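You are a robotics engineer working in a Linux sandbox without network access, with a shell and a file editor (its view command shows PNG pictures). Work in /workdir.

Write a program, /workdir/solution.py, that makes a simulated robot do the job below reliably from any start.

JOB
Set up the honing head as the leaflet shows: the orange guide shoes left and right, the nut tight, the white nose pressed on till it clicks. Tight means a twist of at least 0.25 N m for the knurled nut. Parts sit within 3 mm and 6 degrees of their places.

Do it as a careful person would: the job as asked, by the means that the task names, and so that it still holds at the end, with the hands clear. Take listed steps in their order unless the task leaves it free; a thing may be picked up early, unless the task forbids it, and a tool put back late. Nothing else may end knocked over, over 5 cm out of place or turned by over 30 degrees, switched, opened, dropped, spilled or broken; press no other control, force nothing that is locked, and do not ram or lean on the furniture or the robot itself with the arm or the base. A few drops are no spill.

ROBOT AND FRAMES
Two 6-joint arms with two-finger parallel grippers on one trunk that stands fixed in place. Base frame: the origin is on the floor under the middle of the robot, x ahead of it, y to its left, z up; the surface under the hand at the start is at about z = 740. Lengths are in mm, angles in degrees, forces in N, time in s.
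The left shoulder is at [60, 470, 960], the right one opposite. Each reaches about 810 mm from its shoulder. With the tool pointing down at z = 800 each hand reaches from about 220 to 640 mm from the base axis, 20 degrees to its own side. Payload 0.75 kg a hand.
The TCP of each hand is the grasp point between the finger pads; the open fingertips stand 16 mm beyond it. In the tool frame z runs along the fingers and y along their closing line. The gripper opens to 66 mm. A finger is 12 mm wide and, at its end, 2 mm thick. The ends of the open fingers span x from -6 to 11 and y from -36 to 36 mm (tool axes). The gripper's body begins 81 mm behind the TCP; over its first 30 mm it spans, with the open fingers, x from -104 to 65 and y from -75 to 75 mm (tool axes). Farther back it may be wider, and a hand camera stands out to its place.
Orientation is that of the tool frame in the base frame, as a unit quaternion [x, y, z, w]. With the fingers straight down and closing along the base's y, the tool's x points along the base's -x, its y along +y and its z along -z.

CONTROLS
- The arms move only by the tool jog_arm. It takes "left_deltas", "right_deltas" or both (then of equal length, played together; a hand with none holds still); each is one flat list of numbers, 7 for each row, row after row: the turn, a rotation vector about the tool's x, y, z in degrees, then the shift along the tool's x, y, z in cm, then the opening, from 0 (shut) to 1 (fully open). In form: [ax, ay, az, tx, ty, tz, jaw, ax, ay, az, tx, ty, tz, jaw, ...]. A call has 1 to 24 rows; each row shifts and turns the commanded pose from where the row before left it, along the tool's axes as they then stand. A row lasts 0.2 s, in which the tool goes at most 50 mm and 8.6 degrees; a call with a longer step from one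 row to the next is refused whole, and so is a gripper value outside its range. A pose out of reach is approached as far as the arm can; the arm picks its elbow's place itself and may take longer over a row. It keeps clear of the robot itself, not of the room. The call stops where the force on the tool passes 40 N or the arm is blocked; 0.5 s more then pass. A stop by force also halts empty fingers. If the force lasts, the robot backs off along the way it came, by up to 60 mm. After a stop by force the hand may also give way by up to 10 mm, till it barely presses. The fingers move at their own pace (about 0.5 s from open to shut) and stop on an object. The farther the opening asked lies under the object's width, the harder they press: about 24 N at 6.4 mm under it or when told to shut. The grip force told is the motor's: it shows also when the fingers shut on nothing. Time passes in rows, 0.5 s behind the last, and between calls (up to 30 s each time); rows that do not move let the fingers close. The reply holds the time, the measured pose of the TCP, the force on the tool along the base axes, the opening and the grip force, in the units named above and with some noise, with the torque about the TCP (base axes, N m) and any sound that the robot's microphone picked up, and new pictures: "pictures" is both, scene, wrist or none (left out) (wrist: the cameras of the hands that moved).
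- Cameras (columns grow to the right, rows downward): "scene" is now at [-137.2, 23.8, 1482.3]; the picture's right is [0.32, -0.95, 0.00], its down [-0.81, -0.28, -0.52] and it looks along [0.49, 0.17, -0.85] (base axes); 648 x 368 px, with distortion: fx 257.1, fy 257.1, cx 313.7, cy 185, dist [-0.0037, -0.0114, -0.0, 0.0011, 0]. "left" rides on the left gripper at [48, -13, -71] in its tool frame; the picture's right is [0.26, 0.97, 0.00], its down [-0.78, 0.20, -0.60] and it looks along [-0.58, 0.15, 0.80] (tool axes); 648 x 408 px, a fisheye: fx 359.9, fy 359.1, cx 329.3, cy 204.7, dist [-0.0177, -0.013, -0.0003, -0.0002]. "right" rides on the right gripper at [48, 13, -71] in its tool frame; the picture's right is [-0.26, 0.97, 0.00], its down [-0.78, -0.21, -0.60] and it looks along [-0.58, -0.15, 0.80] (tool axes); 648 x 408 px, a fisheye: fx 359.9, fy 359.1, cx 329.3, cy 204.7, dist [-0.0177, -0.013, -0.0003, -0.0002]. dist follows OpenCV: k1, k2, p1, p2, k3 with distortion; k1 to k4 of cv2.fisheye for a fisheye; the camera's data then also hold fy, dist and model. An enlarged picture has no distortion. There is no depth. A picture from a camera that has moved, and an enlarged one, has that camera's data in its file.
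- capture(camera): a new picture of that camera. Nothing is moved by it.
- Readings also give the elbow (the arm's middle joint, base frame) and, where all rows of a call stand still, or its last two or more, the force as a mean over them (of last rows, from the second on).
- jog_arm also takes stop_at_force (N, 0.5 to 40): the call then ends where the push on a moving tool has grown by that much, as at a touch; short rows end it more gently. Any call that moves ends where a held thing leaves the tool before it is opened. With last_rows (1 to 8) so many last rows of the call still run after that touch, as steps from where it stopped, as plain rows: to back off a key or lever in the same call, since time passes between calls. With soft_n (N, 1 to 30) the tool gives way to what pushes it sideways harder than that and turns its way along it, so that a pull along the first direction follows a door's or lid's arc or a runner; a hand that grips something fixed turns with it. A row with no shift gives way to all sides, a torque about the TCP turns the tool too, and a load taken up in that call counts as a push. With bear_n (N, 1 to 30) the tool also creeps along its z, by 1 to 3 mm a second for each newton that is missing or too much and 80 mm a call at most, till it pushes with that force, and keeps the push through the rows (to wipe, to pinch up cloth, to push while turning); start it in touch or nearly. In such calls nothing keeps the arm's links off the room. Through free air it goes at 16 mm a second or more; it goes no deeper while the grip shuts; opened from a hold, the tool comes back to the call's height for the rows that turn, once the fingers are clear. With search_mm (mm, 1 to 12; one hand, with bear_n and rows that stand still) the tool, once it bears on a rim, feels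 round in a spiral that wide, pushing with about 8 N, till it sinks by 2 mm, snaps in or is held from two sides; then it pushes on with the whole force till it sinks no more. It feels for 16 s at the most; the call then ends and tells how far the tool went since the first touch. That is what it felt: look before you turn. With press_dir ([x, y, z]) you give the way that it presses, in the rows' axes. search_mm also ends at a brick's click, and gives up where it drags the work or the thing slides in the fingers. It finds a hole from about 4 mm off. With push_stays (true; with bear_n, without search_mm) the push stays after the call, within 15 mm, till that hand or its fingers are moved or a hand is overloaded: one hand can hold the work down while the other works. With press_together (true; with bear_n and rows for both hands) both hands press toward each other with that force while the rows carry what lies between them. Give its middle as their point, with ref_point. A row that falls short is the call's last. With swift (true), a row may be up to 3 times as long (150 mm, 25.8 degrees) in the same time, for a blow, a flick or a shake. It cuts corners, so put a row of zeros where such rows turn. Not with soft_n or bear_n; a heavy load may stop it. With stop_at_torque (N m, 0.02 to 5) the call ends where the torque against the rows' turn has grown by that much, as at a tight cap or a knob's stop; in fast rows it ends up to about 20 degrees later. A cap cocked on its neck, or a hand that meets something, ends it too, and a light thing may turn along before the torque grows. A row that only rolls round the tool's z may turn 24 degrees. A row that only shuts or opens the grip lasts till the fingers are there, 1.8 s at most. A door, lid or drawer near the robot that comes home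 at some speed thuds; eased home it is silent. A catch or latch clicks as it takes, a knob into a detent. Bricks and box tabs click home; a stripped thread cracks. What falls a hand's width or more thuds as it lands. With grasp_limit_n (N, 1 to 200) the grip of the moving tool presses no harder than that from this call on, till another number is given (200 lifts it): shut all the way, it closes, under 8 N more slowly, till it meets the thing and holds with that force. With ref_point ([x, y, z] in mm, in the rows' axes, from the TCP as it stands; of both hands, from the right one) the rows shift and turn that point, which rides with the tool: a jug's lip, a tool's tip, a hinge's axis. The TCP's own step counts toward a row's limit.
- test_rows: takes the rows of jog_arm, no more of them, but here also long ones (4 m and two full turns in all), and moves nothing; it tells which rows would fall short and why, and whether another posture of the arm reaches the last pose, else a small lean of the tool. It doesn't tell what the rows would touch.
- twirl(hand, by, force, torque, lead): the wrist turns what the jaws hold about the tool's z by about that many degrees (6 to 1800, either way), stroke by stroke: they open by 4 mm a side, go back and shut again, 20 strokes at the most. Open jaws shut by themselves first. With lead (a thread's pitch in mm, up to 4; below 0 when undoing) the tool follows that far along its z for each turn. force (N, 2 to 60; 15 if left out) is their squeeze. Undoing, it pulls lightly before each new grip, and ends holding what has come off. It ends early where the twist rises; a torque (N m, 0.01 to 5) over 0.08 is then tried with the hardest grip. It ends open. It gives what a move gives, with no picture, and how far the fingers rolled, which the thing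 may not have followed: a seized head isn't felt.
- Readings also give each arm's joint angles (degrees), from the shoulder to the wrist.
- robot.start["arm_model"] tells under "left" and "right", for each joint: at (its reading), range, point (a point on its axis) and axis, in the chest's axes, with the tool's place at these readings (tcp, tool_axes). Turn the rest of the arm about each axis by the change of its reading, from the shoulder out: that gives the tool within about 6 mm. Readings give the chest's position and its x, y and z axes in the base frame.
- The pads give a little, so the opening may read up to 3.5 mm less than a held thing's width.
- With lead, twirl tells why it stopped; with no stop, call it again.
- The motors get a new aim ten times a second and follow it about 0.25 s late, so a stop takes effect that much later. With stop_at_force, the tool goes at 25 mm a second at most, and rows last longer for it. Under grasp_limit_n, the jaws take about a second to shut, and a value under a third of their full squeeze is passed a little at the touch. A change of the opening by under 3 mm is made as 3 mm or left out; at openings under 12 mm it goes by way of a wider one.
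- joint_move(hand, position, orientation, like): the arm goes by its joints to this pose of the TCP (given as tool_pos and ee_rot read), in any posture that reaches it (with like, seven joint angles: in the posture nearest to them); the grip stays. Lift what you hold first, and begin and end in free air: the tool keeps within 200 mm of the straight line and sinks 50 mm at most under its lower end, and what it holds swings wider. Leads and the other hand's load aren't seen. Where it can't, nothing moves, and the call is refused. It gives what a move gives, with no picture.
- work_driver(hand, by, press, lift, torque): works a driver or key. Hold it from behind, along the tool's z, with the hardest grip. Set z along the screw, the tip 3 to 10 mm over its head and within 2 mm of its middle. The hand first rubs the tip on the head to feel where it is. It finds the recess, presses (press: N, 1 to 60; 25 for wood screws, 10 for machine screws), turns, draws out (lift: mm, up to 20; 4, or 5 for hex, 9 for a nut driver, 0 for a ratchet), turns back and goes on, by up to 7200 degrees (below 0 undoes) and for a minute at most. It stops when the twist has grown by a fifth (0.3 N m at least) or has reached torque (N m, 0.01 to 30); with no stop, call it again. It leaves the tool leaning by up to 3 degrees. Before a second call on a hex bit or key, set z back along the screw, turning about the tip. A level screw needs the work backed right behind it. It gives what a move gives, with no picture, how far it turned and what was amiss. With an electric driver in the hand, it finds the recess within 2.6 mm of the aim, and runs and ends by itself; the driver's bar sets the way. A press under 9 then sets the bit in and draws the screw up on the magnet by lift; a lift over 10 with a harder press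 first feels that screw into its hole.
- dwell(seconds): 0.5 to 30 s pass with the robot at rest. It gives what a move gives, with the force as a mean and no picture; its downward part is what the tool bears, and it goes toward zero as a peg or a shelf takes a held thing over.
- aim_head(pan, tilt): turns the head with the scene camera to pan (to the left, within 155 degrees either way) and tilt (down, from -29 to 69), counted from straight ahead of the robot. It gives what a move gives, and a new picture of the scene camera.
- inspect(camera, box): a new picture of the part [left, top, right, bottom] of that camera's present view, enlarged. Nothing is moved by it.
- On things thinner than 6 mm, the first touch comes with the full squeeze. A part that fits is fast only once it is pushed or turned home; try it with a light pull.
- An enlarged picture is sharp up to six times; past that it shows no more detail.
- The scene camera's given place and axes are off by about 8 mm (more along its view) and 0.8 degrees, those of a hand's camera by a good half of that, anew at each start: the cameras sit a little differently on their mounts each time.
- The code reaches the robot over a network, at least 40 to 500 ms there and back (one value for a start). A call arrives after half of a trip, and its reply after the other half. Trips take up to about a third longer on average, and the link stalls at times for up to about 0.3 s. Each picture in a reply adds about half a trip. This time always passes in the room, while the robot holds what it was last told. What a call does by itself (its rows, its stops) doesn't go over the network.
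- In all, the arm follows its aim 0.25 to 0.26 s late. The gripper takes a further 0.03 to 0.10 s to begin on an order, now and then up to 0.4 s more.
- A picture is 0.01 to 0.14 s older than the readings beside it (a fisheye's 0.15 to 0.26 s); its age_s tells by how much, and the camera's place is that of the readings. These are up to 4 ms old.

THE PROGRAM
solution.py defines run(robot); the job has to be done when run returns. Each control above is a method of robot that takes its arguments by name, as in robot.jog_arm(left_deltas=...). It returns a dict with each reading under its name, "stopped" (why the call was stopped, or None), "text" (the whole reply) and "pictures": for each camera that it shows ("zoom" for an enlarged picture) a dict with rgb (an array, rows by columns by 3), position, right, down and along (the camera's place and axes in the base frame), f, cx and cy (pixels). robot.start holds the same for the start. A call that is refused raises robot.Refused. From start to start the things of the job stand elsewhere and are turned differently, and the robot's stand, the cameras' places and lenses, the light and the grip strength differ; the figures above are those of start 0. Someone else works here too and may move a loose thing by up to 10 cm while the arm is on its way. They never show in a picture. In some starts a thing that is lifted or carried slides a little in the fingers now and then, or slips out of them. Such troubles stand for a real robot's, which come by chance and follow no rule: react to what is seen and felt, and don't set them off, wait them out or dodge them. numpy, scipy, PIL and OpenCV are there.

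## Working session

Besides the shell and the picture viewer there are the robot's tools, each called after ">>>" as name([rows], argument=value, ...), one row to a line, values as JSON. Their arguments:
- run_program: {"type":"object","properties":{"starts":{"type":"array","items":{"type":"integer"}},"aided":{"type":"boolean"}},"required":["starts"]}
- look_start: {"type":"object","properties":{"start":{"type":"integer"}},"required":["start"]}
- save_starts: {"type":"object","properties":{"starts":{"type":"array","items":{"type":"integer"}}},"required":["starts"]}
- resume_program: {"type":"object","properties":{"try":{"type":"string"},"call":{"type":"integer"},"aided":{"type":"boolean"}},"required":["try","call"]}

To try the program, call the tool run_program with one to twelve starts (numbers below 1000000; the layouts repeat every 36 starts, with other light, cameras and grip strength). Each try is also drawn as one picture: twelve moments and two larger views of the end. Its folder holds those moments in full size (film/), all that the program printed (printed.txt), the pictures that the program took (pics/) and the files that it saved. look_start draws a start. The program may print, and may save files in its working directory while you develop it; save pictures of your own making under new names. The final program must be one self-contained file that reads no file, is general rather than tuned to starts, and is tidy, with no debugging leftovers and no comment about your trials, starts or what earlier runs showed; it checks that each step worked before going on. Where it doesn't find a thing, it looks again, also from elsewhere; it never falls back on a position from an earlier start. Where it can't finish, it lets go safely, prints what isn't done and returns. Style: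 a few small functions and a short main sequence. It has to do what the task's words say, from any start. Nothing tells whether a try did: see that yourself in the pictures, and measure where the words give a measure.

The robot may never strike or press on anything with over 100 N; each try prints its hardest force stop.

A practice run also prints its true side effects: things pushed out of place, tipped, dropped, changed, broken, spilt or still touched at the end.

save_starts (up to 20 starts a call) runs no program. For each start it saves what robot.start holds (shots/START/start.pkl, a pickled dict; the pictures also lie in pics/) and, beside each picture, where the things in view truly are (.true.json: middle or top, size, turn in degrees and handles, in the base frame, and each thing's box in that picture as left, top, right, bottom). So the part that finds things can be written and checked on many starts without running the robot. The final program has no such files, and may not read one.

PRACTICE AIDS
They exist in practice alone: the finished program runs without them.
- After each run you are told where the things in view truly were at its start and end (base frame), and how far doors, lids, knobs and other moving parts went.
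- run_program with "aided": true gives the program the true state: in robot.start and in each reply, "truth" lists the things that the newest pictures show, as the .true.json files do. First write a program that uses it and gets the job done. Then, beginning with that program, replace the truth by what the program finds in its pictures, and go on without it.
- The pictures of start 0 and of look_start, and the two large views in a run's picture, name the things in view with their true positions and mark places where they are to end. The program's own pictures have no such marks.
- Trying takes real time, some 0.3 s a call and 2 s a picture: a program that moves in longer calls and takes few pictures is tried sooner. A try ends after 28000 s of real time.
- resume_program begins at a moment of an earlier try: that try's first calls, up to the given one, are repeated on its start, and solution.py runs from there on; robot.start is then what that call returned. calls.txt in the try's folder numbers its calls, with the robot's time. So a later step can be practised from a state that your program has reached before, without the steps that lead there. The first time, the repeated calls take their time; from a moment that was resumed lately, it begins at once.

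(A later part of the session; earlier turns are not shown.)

```bash
cd /workdir && ls && cat kin.py && cat vis.py
```

```text
arm.py
base.py
bodyfit.pkl
cam.py
cell.py
ck.py
dbg.py
dev.py
dry.py
e1.py
e2.py
e3.py
e4.py
e5.py
e6.py
e7.py
e8.py
h1.py
kin.py
lay.py
m1.py
m10.py
m11.py
m12.py
m2.py
m3.py
m4.py
m5.py
m6.py
m7.py
m8.py
m9.py
mk.sh
mont.py
old
pics
plot.py
runs
shapes.py
shots
solution.py
start0
v
vis.py
from functools import cached_property

import cv2
import numpy as np
from scipy.spatial import ConvexHull
from scipy.spatial.transform import Rotation


def rot(vector):
    return Rotation.from_rotvec(vector).as_matrix()


def rotvec(R):
    return Rotation.from_matrix(R).as_rotvec()


def ortho(M):
    u, _, v = np.linalg.svd(M)
    return u @ v


def pose(R, position):
    T = np.eye(4)
    T[:3, :3], T[:3, 3] = R, position
    return T


def inv(T):
    return pose(T[:3, :3].T, -T[:3, :3].T @ T[:3, 3])


def apply(T, points):
    return np.asarray(points, float) @ T[:3, :3].T + T[:3, 3]


def shift(x=0.0, y=0.0, z=0.0):
    return pose(np.eye(3), [x, y, z])


def spin(degrees):
    return pose(rot([0, 0, np.radians(degrees)]), [0, 0, 0])


def twist(x, about):
    """The motion that shifts by x[:3] and turns by x[3:] about a point."""
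    R = rot(x[3:])
    return pose(R, about + x[:3] - R @ about)


def moved(T, x):
    return twist(x, T[:3, 3]) @ T


def gap(A, B):
    """The shift and turn that take pose A to pose B."""
    return np.r_[B[:3, 3] - A[:3, 3], rotvec(B[:3, :3] @ A[:3, :3].T)]


def polar(r, degrees):
    a = np.radians(degrees)
    return np.c_[r * np.cos(a), r * np.sin(a)]


def heading(v):
    return np.degrees(np.arctan2(v[1], v[0]))


def lean(T):
    return np.degrees(np.arccos(np.clip(T[2, 2], -1, 1)))


def aim(azimuth, tilt, position=(0, 0, 0)):
    """A hand that points down, tilted toward the azimuth, and closes across it."""
    return shift(*position) @ spin(azimuth) @ pose(rot([0, np.radians(180 - tilt), 0]), [0, 0, 0])


def size(v):
    return np.linalg.norm(v)


class Shape:
    """A thing's sharp edges, round outlines and convex solids, in its own frame."""

    def __init__(self, spacing=1.0):
        self.spacing = spacing
        self.points, self.tangents = np.zeros((0, 3)), np.zeros((0, 3))
        self.limbs, self.wires, self.solids = [], [], []

    def line(self, *corners):
        corners = np.array(corners, float)
        for a, b in zip(corners, corners[1:]):
            length = np.linalg.norm(b - a)
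            n = max(1, int(length / self.spacing + 0.37))
            self.points = np.r_[self.points, a + np.outer((np.arange(n) + 0.5) / n, b - a)]
            self.tangents = np.r_[self.tangents, np.tile((b - a) / length, (n, 1))]

    def arc(self, r, z, start=0, end=360):
        n = max(2, int(np.radians(end - start) * r / self.spacing + 0.37))
        a = start + (np.arange(n) + 0.5) / n * (end - start)
        self.points = np.r_[self.points, np.c_[polar(r, a), np.full(n, z)]]
        self.tangents = np.r_[self.tangents, np.c_[polar(1, a + 90), np.zeros(n)]]

    def solid(self, corners):
        faces = ConvexHull(corners).equations
        self.solids.append(faces[np.unique(faces.round(3), axis=0, return_index=True)[1]])

    def block(self, lower, upper, edges=True):
        """A convex solid between two outlines with matching corners."""
        self.solid(np.r_[lower, upper])
        if edges:
            self.line(*lower, lower[0])
            self.line(*upper, upper[0])
            for a, b in zip(lower, upper):
                self.line(a, b)

    def box(self, x0, x1, y0, y1, z0, z1, edges=True):
        self.block(*[[(x0, y0, z), (x1, y0, z), (x1, y1, z), (x0, y1, z)] for z in (z0, z1)], edges)

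    def round(self, r0, z0, r1, z1, hole=0, rims=(0, 1)):
        """A cylinder or cone about z, with or without a bore."""
        self.limbs.append((r0, z0, r1, z1))
        for k in rims:
            self.arc(*((r0, z0), (r1, z1))[k])
        sectors = np.arange(0, 360, 30)[:, None] + [0, 15, 30] if hole else [np.arange(0, 360, 15)]
        rims = [(r0, z0), (r1, z1)] + ([(1.04 * hole, z0), (1.04 * hole, z1)] if hole else [])
        for a in sectors:
            self.solid(np.vstack([np.c_[polar(r, a), np.full(len(a), z)] for r, z in rims]))

    def edges(self, eye):
        """Points and directions of all edges, with the outlines as seen from eye."""
        points, tangents = [self.points], [self.tangents]
        for r0, z0, r1, z1 in self.limbs:
            r = r0 + (r1 - r0) * (eye[2] - z0) / (z1 - z0)
            c = r / max(np.hypot(*eye[:2]), 1e-6)
            n = max(1, int((z1 - z0) / self.spacing + 0.37))
            for side in (-1, 1) if abs(c) < 1 else ():
                u = polar(1, np.degrees(np.arctan2(eye[1], eye[0]) + side * np.arccos(c)))[0]
                a, b = np.r_[r0 * u, z0], np.r_[r1 * u, z1]
                points.append(a + np.outer((np.arange(n) + 0.5) / n, b - a))
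                tangents.append(np.tile((b - a) / np.linalg.norm(b - a), (n, 1)))
        for middle, radius in self.wires:
            along = np.gradient(middle, axis=0)
            across = np.cross(along, middle - eye)
            across *= radius / np.linalg.norm(across, axis=1, keepdims=True)
            points += [middle + across, middle - across]
            tangents += [along / np.linalg.norm(along, axis=1, keepdims=True)] * 2
        return np.vstack(points), np.vstack(tangents)

    @cached_property
    def cloud(self):
        points = self.edges(np.array([500.0, 0, 500]))[0]
        return points[::len(points) // 200 + 1]

    @property
    def middle(self):
        return (self.cloud.min(0) + self.cloud.max(0)) / 2

    @property
    def span(self):
        return np.ptp(self.cloud, axis=0).max()

    def distance(self, points):
        """About how far the nearest of some points is from this shape."""
        return min([(points @ faces[:, :3].T + faces[:, 3]).max(1).min() for faces in self.solids] or [np.inf])

    def hides(self, eye, points, margin):
        """Which points lie behind this shape, grown by margin."""
        hidden = np.zeros(len(points), bool)
        for faces in self.solids:
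            at_eye = faces[:, :3] @ eye + faces[:, 3] - margin
            rate = (points - eye) @ faces[:, :3].T
            t = -at_eye / np.where(np.abs(rate) < 1e-9, 1e-9, rate)
            enter = np.where(rate < -1e-9, t, 0).max(1)
            hidden |= enter < np.minimum(np.where(rate < -1e-9, 1, t).min(1), 1)
        return hidden


def camera_pose(data):
    return pose(ortho(np.c_[data["right"], data["down"], data["along"]]), data["position"])


class Picture:
    """An enlarged picture; T is its camera's pose and cover what may hide things in it."""

    def __init__(self, data):
        self.rgb = np.asarray(data["rgb"])
        self.T = camera_pose(data)
        self.f, self.centre = data["f"], np.array([data["cx"], data["cy"]])
        self.tone = cv2.GaussianBlur(16 * np.sqrt(self.rgb.astype(np.float32) + 4), (0, 0), 0.9)
        self.cover = []

    def project(self, points):
        v = apply(inv(self.T), points)
        return self.centre + self.f * v[:, :2] / np.maximum(v[:, 2:], 1), v

    def ray(self, pixel):
        return self.T[:3, :3] @ np.r_[(pixel - self.centre) / self.f, 1]

    def inside(self, pixels, border=3):
        return ((pixels > border) & (pixels < np.array(self.rgb.shape[1::-1]) - 1 - border)).all(1)

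    def normals(self, points, tangents):
        along = self.project(points + 0.1 * tangents)[0] - self.project(points)[0]
        length = np.linalg.norm(along, axis=1, keepdims=True)
        return along[:, ::-1] * [1, -1] / np.maximum(length, 1e-9)

    def visible(self, shape, T, others=()):
        """The shape's edge points, in its own frame, that this picture can show."""
        eye = self.T[:3, 3]
        points, tangents = shape.edges(apply(inv(T), eye))
        world = apply(T, points)
        keep = self.inside(self.project(world)[0]) & ~shape.hides(apply(inv(T), eye), points, -0.12)
        for other, at in [*self.cover, *others]:
            keep[keep] = ~other.hides(apply(inv(at), eye), apply(inv(at), world[keep]), 0.3)
        return points[keep], tangents[keep]

    def edge_field(self, scale):
        """Strength and doubled direction of the edges that show at a scale of so many pixels."""
        tone = cv2.GaussianBlur(self.tone, (0, 0), 0.4 * scale)
        gx, gy = (cv2.Sobel(tone, cv2.CV_32F, *d) * (scale / 8) for d in ((1, 0), (0, 1)))
        xx, xy, yy = (gx * gx).sum(2), (gx * gy).sum(2), (gy * gy).sum(2)
        return cv2.GaussianBlur(np.dstack([xx - yy, 2 * xy]) / (xx + yy + 16)[..., None], (0, 0), 0.8 * scale)

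    def colour(self, points):
        """The colour at some points, as a multiple of the table's."""
        pixels = self.project(points)[0]
        u, v = pixels[self.inside(pixels)].round().astype(int).T
        table = np.median(self.rgb[::4, ::4], axis=(0, 1))
        return (np.median(self.rgb[v, u], axis=0) + 4) / (table + 4) if len(u) else np.ones(3)

    def steps(self, pixels, normals, reach, count=5):
        """Offsets and strengths of the clearest steps of colour across each edge point."""
        offsets = np.arange(-reach - 1, reach + 2)
        profile = 0
        for side in (-2, 0, 2):
            at = (pixels + side * normals[:, ::-1] * [1, -1])[:, None] + offsets[:, None] * normals[:, None]
            profile = profile + cv2.remap(self.tone, at.astype(np.float32), None, cv2.INTER_LINEAR,
                                          borderMode=cv2.BORDER_REPLICATE)
        slope = np.linalg.norm(profile[:, 2:] - profile[:, :-2], axis=2) / 6
        a, b, c = slope[:, :-2], slope[:, 1:-1], slope[:, 2:]
        peak = np.where((b > a) & (b >= c), b, 0)
        where = offsets[2:-2] + np.clip(0.5 * (a - c) / np.minimum(a - 2 * b + c, -1e-6), -0.5, 0.5)
        best = np.argsort(-peak, axis=1)[:, :count]
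        peak = np.take_along_axis(peak, best, 1) ** 2
        return np.take_along_axis(where, best, 1), peak / (peak + 9)


def belief(sigma_mm, sigma_degrees, axes=np.eye(3)):
    """Information matrix of a pose that is known this well along and about the given axes."""
    sigma = np.r_[np.broadcast_to(sigma_mm, 3), np.radians(np.broadcast_to(sigma_degrees, 3))]
    B = np.kron(np.eye(2), axes)
    return B @ np.diag(sigma ** -2.0) @ B.T


def refine(pictures, shape, T, guess, about, information, others=(), widths=(8, 4, 2, 1)):
    """Pull the shape's edges onto those in the pictures; gives its pose and how well it fits."""
    local = apply(inv(guess), about)
    score = 0.0
    for width in widths:
        seen = []
        for picture in pictures:
            points, tangents = picture.visible(shape, T, others)
            if len(points) > 5:
                pixels = picture.project(apply(T, points))[0]
                normals = picture.normals(apply(T, points), tangents @ T[:3, :3].T)
                where, strength = picture.steps(pixels, normals, int(2.5 * width) + 4)
                seen.append((picture, points, normals, (pixels * normals).sum(1)[:, None] + where, strength))
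        if not seen:
            return T, 0.0
        for _ in range(6):
            centre = apply(T, local)
            H = information.copy()
            g = information @ np.r_[about - centre, rotvec(guess[:3, :3] @ T[:3, :3].T)]
            matches = []
            for picture, points, normals, where, strength in seen:
                world = apply(T, points)
                pixels, v = picture.project(world)
                miss = where - (pixels * normals).sum(1)[:, None]
                like = strength * np.exp(-0.5 * (miss / width) ** 2)
                share = like / (like.sum(1, keepdims=True) + 0.15)
                slope = np.c_[normals, -(normals * v[:, :2]).sum(1) / v[:, 2]] * picture.f / v[:, 2:]
                slope = slope @ picture.T[:3, :3].T
                J = np.c_[slope, np.cross(world - centre, slope)]
                weight = min(1, 100 / len(points)) / width ** 2
                H += weight * (J.T * share.sum(1)) @ J
                g += weight * J.T @ (share * miss).sum(1)
                matches.append((strength * np.exp(-0.5 * (miss / 1.5) ** 2)).max(1))
            T = twist(np.linalg.solve(H, g), centre) @ T
        score = np.concatenate(matches).mean()
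    return T, score


def candidates(picture, shape, T, axes, radius, others=(), count=2):
    """Poses, shifted by up to radius (mm) along two axes, at which the shape's edges match best."""
    points, tangents = picture.visible(shape, T, others)
    if len(points) < 10:
        return []
    every = len(points) // 150 + 1
    world = apply(T, points[::every])
    normals = picture.normals(world, tangents[::every] @ T[:3, :3].T)
    pixel = picture.project(world)[1][:, 2].mean() / picture.f
    step = max(pixel, min(radius / 30, 2.0))
    n = int(radius / step)
    field = picture.edge_field(step / pixel)
    P = np.c_[picture.f * np.eye(3, 2), [*picture.centre, 1]] @ inv(picture.T)[:3]
    votes = 0
    for point, (a, b) in zip(world - n * step * axes.sum(1), normals):
        H = np.c_[step * P[:, :3] @ axes, P @ [*point, 1]]
        seen = cv2.warpPerspective(field, H, (2 * n + 1,) * 2, flags=cv2.WARP_INVERSE_MAP)
        votes = votes + seen[..., 0] * float(a * a - b * b) + seen[..., 1] * float(2 * a * b)
    rows, columns = np.nonzero((votes == cv2.dilate(votes, np.ones((5, 5)))) & (votes > 0))
    best = np.argsort(-votes[rows, columns])[:count]
    return [shift(*axes @ move) @ T for move in step * (np.c_[columns[best], rows[best]] - n)]


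def best(fits):
    return max(fits, key=lambda fit: fit[1], default=(None, 0.0))


def locate(pictures, shape, guess, about, information, radius, others=(), turns=(0,)):
    """The best fit of a shape that lies within radius of the guess, and its score."""
    starts = [guess]
    for picture in pictures:
        sight = about - picture.T[:3, 3]
        for turn in turns:
            x = np.r_[0, 0, 0, np.radians(turn) * sight / np.linalg.norm(sight)]
            starts += candidates(picture, shape, twist(x, about) @ guess, picture.T[:3, :2], radius, others)
    fits = [refine(pictures, shape, T, guess, about, information, others, (5, 2.5)) for T in starts]
    fits.sort(key=lambda fit: -fit[1])
    return best(refine(pictures, shape, T, guess, about, information, others, (3, 1.5, 1)) for T, _ in fits[:2])
```

```bash
cd /workdir && cat shapes.py && cat arm.py
```

```text
TABLE = 740.0
BODY_TOP, NECK_TOP, FLANGE_TOP, SLOT_FOOT = 111.4, 133.7, 40.1, 51.4
STONE_RADIUS = 23.57


def stand_shape():
    """The bolted plate with the slotted body; the origin lies on the table, on the body's axis."""
    s = Shape(1.5)
    s.box(-44.1, 44.1, -60.1, 60.1, 0, 9.6)
    for x in (-34, 34):
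        for y in (-49.1, 49.1):
            corners = polar(5.66, np.arange(0, 360, 60)) + [x, y]
            s.block(np.c_[corners, [9.6] * 6], np.c_[corners, [14.15] * 6])
    s.round(21.55, 9.6, 21.55, 34, rims=(0,))
    s.round(30.8, 34, 30.8, FLANGE_TOP)
    s.round(24.55, FLANGE_TOP, 24.55, BODY_TOP, rims=(0,))
    s.round(11.7, BODY_TOP, 11.7, NECK_TOP - 1, rims=(1,))
    s.arc(8.35, NECK_TOP - 0.8)
    half = np.array([(24.3, 3.45, 52), (24.3, 3.45, BODY_TOP), (18.6, 3.45, BODY_TOP),
                     (18.6, 5.42, BODY_TOP), (13.55, 5.42, BODY_TOP)])
    for angle in range(30, 360, 60):
        s.arc(24.55, BODY_TOP, angle + 8.1, angle + 51.9)
        s.line(*apply(spin(angle), np.r_[half, half[::-1] * [1, -1, 1]]))
    return s


def stone_shape():
    """A stone or shoe, standing on its origin, with its T-head toward +x."""
    s = Shape()
    s.box(-9.35, -2.15, -5.8, 5.8, 0, 60)
    s.box(-2.15, 5.5, -2.93, 2.93, 0, 60)
    s.box(5.5, 9.5, -4.7, 4.7, 0, 60)
    return s


def rack_shape():
    s = Shape(1.5)
    s.box(-17.9, 17.9, -130, 130, 0, 20)
    for y in POCKETS:
        s.line(*[(a * 10.4, y + b * 6.9, 20) for a, b in ((1, 1), (1, -1), (-1, -1), (-1, 1), (1, 1))])
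    return s


def ring_shape(outer, inner, height, chamfer):
    s = Shape()
    s.round(outer, 0, outer, height, hole=inner)
    for r, z in ((inner + chamfer, height), (inner, height - chamfer), (inner, chamfer)):
        s.arc(r, z)
    return s


def holder_shape():
    s = Shape()
    s.box(-20.2, 20.2, -45.6, 45.6, 0, 30)
    for y in HOLES:
        s.line(*np.c_[polar(8.7, np.arange(0, 361, 10)) + [0, y], [30] * 37])
    return s


def spring_shape():
    s = Shape()
    a = np.arange(0, 361, 10)
    s.wires += [(np.c_[polar(6.6, a), np.full(len(a), z)], 0.9) for z in (0.9, 45.1)]
    a = np.arange(0, 2701, 10)
    s.wires.append((np.c_[polar(6.6, -a), 45.1 - 44.2 * a / a[-1]], 0.9))
    return s


def cone_shape():
    s = Shape()
    s.round(3, 0, 8.05, 16, rims=(0,))
    s.round(8.05, 16, 8.05, 46.6)
    s.round(5, 46.6, 5, 61.7)
    return s


def nose_shape():
    s = Shape()
    s.round(13, 0, 13, 17.4)
    s.round(13, 17.4, 7, 25.8, rims=(1,))
    return s


def fingers_shape(width):
    """Both fingers; the origin lies midway between their tips."""
    s = Shape()
    for side in (-1, 1):
        tip, root = ([(x, side * (width / 2 + y), z) for x, y in ((x0, y0), (x1, y0), (x1, y1), (x0, y1))]
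                     for x0, x1, y0, y1, z in ((-5, 5, 0, 1.65, 0), (-26.2, 17.1, 6, 27.6, -60)))
        s.block(tip, root, edges=False)
        s.line(root[0], *tip[:3], root[2])
    return s


def palm_shape():
    """The gripper's body and its camera, in the same frame as the fingers."""
    s = Shape(15)
    s.box(-109, 60, -75, 75, -127, -97)
    s.box(30, 62, -35, 35, -97, -77)
    return s


POCKETS, HOLES = np.arange(112.5, -113, -45), (-22.4, 22.4)
STAND, STONE, RACK, HOLDER = stand_shape(), stone_shape(), rack_shape(), holder_shape()
BLACK, RED, NUT = ring_shape(29.75, 25, 10, 1.2), ring_shape(29, 12.35, 10, 1.4), ring_shape(19.7, 12, 13, 1.15)
SPRING, CONE, NOSE, PALM = spring_shape(), cone_shape(), nose_shape(), palm_shape()


class Trouble(Exception):
    """A step didn't work."""


class Arm:
    """One arm. Poses are true poses of the hand: the point midway between the fingertips."""

    JOINTS = [0, 1, 3, 4, 5, 6]

    def __init__(self, robot, side):
        self.robot, self.side = robot, side
        model, chest = robot.start["arm_model"][side], np.array(robot.start["chest position"])
        self.rest = np.array(model["at"])[self.JOINTS]
        self.limits = np.array(model["range"])[self.JOINTS]
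        self.points = np.array(model["point"])[self.JOINTS] + chest
        self.axes = np.array(model["axis"])[self.JOINTS]
        self.tool = pose(ortho(np.array(model["tool_axes"]).T), model["tcp"] + chest)
        self.shoulder = self.points[1]
        self.note(robot.start)
        self.lens = robot.start["pictures"][side]
        self.wrist = inv(camera_pose(self.lens)) @ self.read
        self.mount = shift(5, 0, 16)
        self.command, self.jaw = self.read, 66.0
        self.bias = np.zeros(12)
        self.doubt = np.diag(np.r_[np.radians([1, 1, 1, 2, 2.5, 4]), 10, 10, 6, np.radians([1, 1, 1])] ** 2)
        self.last_sight, self.held = self.read, None

    def note(self, reply):
        self.reply = reply
        self.read = pose(Rotation.from_quat(reply[self.side + "_ee_rot"]).as_matrix(),
                         reply[self.side + "_tool_pos"])
        self.joints = np.array(reply[self.side + "_joint angles"])[self.JOINTS]
        self.width = reply[self.side + "_grip_width"]

    def forward(self, joints):
        """The hand's pose by the arm's model, and how it changes with each joint."""
        T, axes, points = np.eye(4), [], []
        for axis, point, angle in zip(self.axes, self.points, np.radians(joints - self.rest)):
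            axes.append(T[:3, :3] @ axis)
            points.append(apply(T, point))
            T = T @ twist(np.r_[0, 0, 0, axis * angle], point)
        T = T @ self.tool @ self.mount
        return T, np.c_[np.cross(axes, T[:3, 3] - points), axes].T

    def solve(self, goal, joints):
        """Joint angles for a hand pose, and by how many degrees they keep off limits and singularities."""
        scale = np.array([1, 1, 1, 200, 200, 200])
        for _ in range(30):
            T, J = self.forward(joints)
            miss, J = gap(T, goal) * scale, J * scale[:, None]
            if size(miss) < 0.1:
                room = np.minimum(joints - self.limits[:, 0], self.limits[:, 1] - joints).min()
                return joints, min(room, joints[2] - 21, joints[4] - 8)
            step = np.degrees(np.linalg.solve(J.T @ J + 4 * np.eye(6), J.T @ miss))
            joints = np.clip(joints + step * min(1, 20 / np.abs(step).max()), *self.limits.T)
        return joints, -size(miss) - 20

    def room(self, *goals):
        """By how many degrees the joints keep off limits and singularities at all these poses."""
        rooms = []
        for goal in goals:
            goal = shift(*-self.bias[6:9]) @ goal
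            way = goal[:3, 3] - 216 * goal[:3, 2] - self.shoulder
            if size(way) > 612:
                return 612 - size(way) - 20
            waist = self.rest[0] + self.axes[0, 2] * (heading(way) - heading(self.points[4] - self.shoulder))
            roll = (heading(goal[:, 1]) - 90 - heading(way) + 180) % 360 - 180
            rooms.append(self.solve(goal, np.array([waist, 35, 75, 0, 60, -roll]))[1])
        return min(rooms)

    def within_reach(self, goal):
        """The goal, drawn toward the shoulder as far as the arm needs."""
        inward = np.r_[polar(5, heading(self.shoulder - goal[:3, 3]))[0], 0]
        while size(goal[:3, 3] - 216 * goal[:3, 2] - self.bias[6:9] - self.shoulder) > 592 and size((goal[:3, 3] - self.shoulder)[:2]) > 300:
            goal = shift(*inward) @ goal
        return goal

    def slopes(self, joints):
        return np.c_[self.forward(joints)[1], np.eye(6)]

    @property
    def hand(self):
        return moved(self.read @ self.mount, self.slopes(self.joints) @ self.bias)

    def reading_for(self, goal):
        """What the motors read when the hand truly is at goal."""
        joints = self.solve(goal, self.joints)[0]
        return moved(goal, -self.slopes(joints) @ self.bias) @ inv(self.mount)

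    def jog(self, path, hold=0, **options):
        """Send the commanded tool through the given poses, a row each."""
        for first in range(0, len(path) + hold, 24):
            rows = []
            for T in (path + [(path or [self.command])[-1]] * hold)[first:first + 24]:
                step = gap(self.command, T)
                rows += [*np.degrees(step[3:] @ T[:3, :3]), *step[:3] @ T[:3, :3] / 10, self.jaw / 66]
                self.command = T
            self.note(self.robot.jog_arm(**{self.side + "_deltas": [float(x) for x in rows]}, **options))
            if self.reply["stopped"]:
                self.command = self.read
                break
        return self.reply

    def line(self, target, stride):
        way = gap(self.command, target)
        n = int(max(size(way[:3]) / stride, np.degrees(size(way[3:])) / 7)) + 1
        path = [moved(self.command, way * (i + 1) / n) for i in range(n)]
        joints = self.joints
        for T in path:
            joints, room = self.solve(T @ self.mount, joints)
            if room < -6:
                raise Trouble(f"the {self.side} hand can't reach {T[:3, 3].round()}")
        return path

    def move(self, goal, stride=35, hold=1):
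        """Go straight toward a pose through free air; the hand ends some millimetres off it."""
        self.jog(self.line(self.reading_for(goal), stride), hold)
        self.command = moved(self.command, 0.15 * gap(self.command, self.read))

    def nudge(self, step, stride=10, hold=0, **options):
        step = np.r_[step, np.zeros(6 - len(step))]
        return self.jog(self.line(moved(self.command, step), stride), hold, **options)

    def settle(self, goal, across=1.0, height=1.5, degrees=1.5, point=(0, 0, 0)):
        """Work against the joints' friction till a point that rides with the hand is where goal has it."""
        before = np.zeros(3)
        for count in range(25):
            hand = self.hand
            turn = gap(hand, goal)[3:]
            miss = apply(goal, point) - apply(hand, point)
            crooked = count < 4 and np.degrees(size(turn)) > degrees
            if size(miss[:2]) < across and abs(miss[2]) < height and not crooked:
                return True
            stuck = (miss * before > 0) & (np.abs(miss) > 0.7 * np.abs(before))
            stuck &= np.abs(miss) > 0.6 * np.array([across, across, height])
            step = miss + stuck * np.sign(miss) * [across, across, height]
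            if crooked:
                step = np.r_[step - np.cross(turn, apply(hand, point) - self.command[:3, 3]), turn]
            before = miss
            self.nudge(step)
        return False

    def grip(self, width, force=200):
        self.jaw = width
        self.jog([], 1, grasp_limit_n=force)

    def picture(self, centre, span):
        """An enlarged picture of what lies within span (mm) round a point."""
        v = apply(self.wrist @ self.mount @ inv(self.hand), centre)
        f, off = self.lens["f"], max(size(v[:2]), 1e-6)
        pixel = [self.lens["cx"], self.lens["cy"]] + f * np.arctan2(off, v[2]) * v[:2] / off
        half = np.clip(f * np.arctan(span / 2 / size(v)), 54, 204)
        pixel = np.clip(pixel, 0.5 * half, np.array([648, 408]) - 0.5 * half)
        box = np.clip(np.r_[pixel - half, pixel + half], 0, [648, 408] * 2)
        picture = Picture(self.robot.inspect(camera=self.side, box=[int(x) for x in box])["pictures"]["zoom"])
        self.read = picture.T @ self.wrist
        picture.T = self.hand @ inv(self.wrist @ self.mount)
        picture.cover = [(fingers_shape(self.width), self.hand)]
        return picture

    def calibrate(self):
        """Find where the fingertips are as the camera sees them."""
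        self.grip(30)
        self.jog([], 2)
        picture = self.picture(apply(self.hand, [0, 0, -10]), 75)
        (fingers, hand), picture.cover = picture.cover[0], []
        guesses = [shift(*depth * picture.T[:3, 2]) @ hand for depth in (-8, 0, 8)]
        seen, score = best(locate([picture], fingers, T, T[:3, 3], belief(6, 0.5), 16) for T in guesses)
        if score < 0.8:
            raise Trouble(f"the {self.side} camera doesn't make out its fingers")
        self.mount = self.mount @ inv(hand) @ seen

    def sight(self, picture, shape, place, others=()):
        """Learn from a fixed thing in a new picture where the hand truly is; corrects the picture too."""
        way = gap(self.last_sight, self.read)
        far = min(1, size(way[:3]) / 250 + size(way[3:]) / 2 + 0.04)
        doubt = self.doubt + np.diag(np.r_[np.zeros(6), [8 * far] * 3, [np.radians(0.8 * far)] * 3] ** 2)
        H, hand = self.slopes(self.joints), self.hand
        spread = H @ doubt @ H.T
        radius, angle = (2.5 * np.sqrt(np.diag(spread)[k:k + 3].max()) for k in (0, 3))
        turns = (0, -4, 4, -8, 8) if angle > 0.08 else (0,)
        seen, score = locate([picture], shape, place, hand[:3, 3], np.linalg.inv(spread),
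                             np.clip(radius, 3, 35), others, turns)
        if score < 0.45:
            return False
        gain = doubt @ H.T @ np.linalg.inv(spread)
        self.bias = self.bias + gain @ gap(hand, place @ inv(seen) @ hand)
        self.doubt = doubt - gain @ (spread - np.linalg.inv(belief(0.3, 0.2))) @ gain.T
        self.last_sight = self.read
        change = place @ inv(seen)
        picture.T = change @ picture.T
        picture.cover[0] = (picture.cover[0][0], change @ hand)
        return True
```

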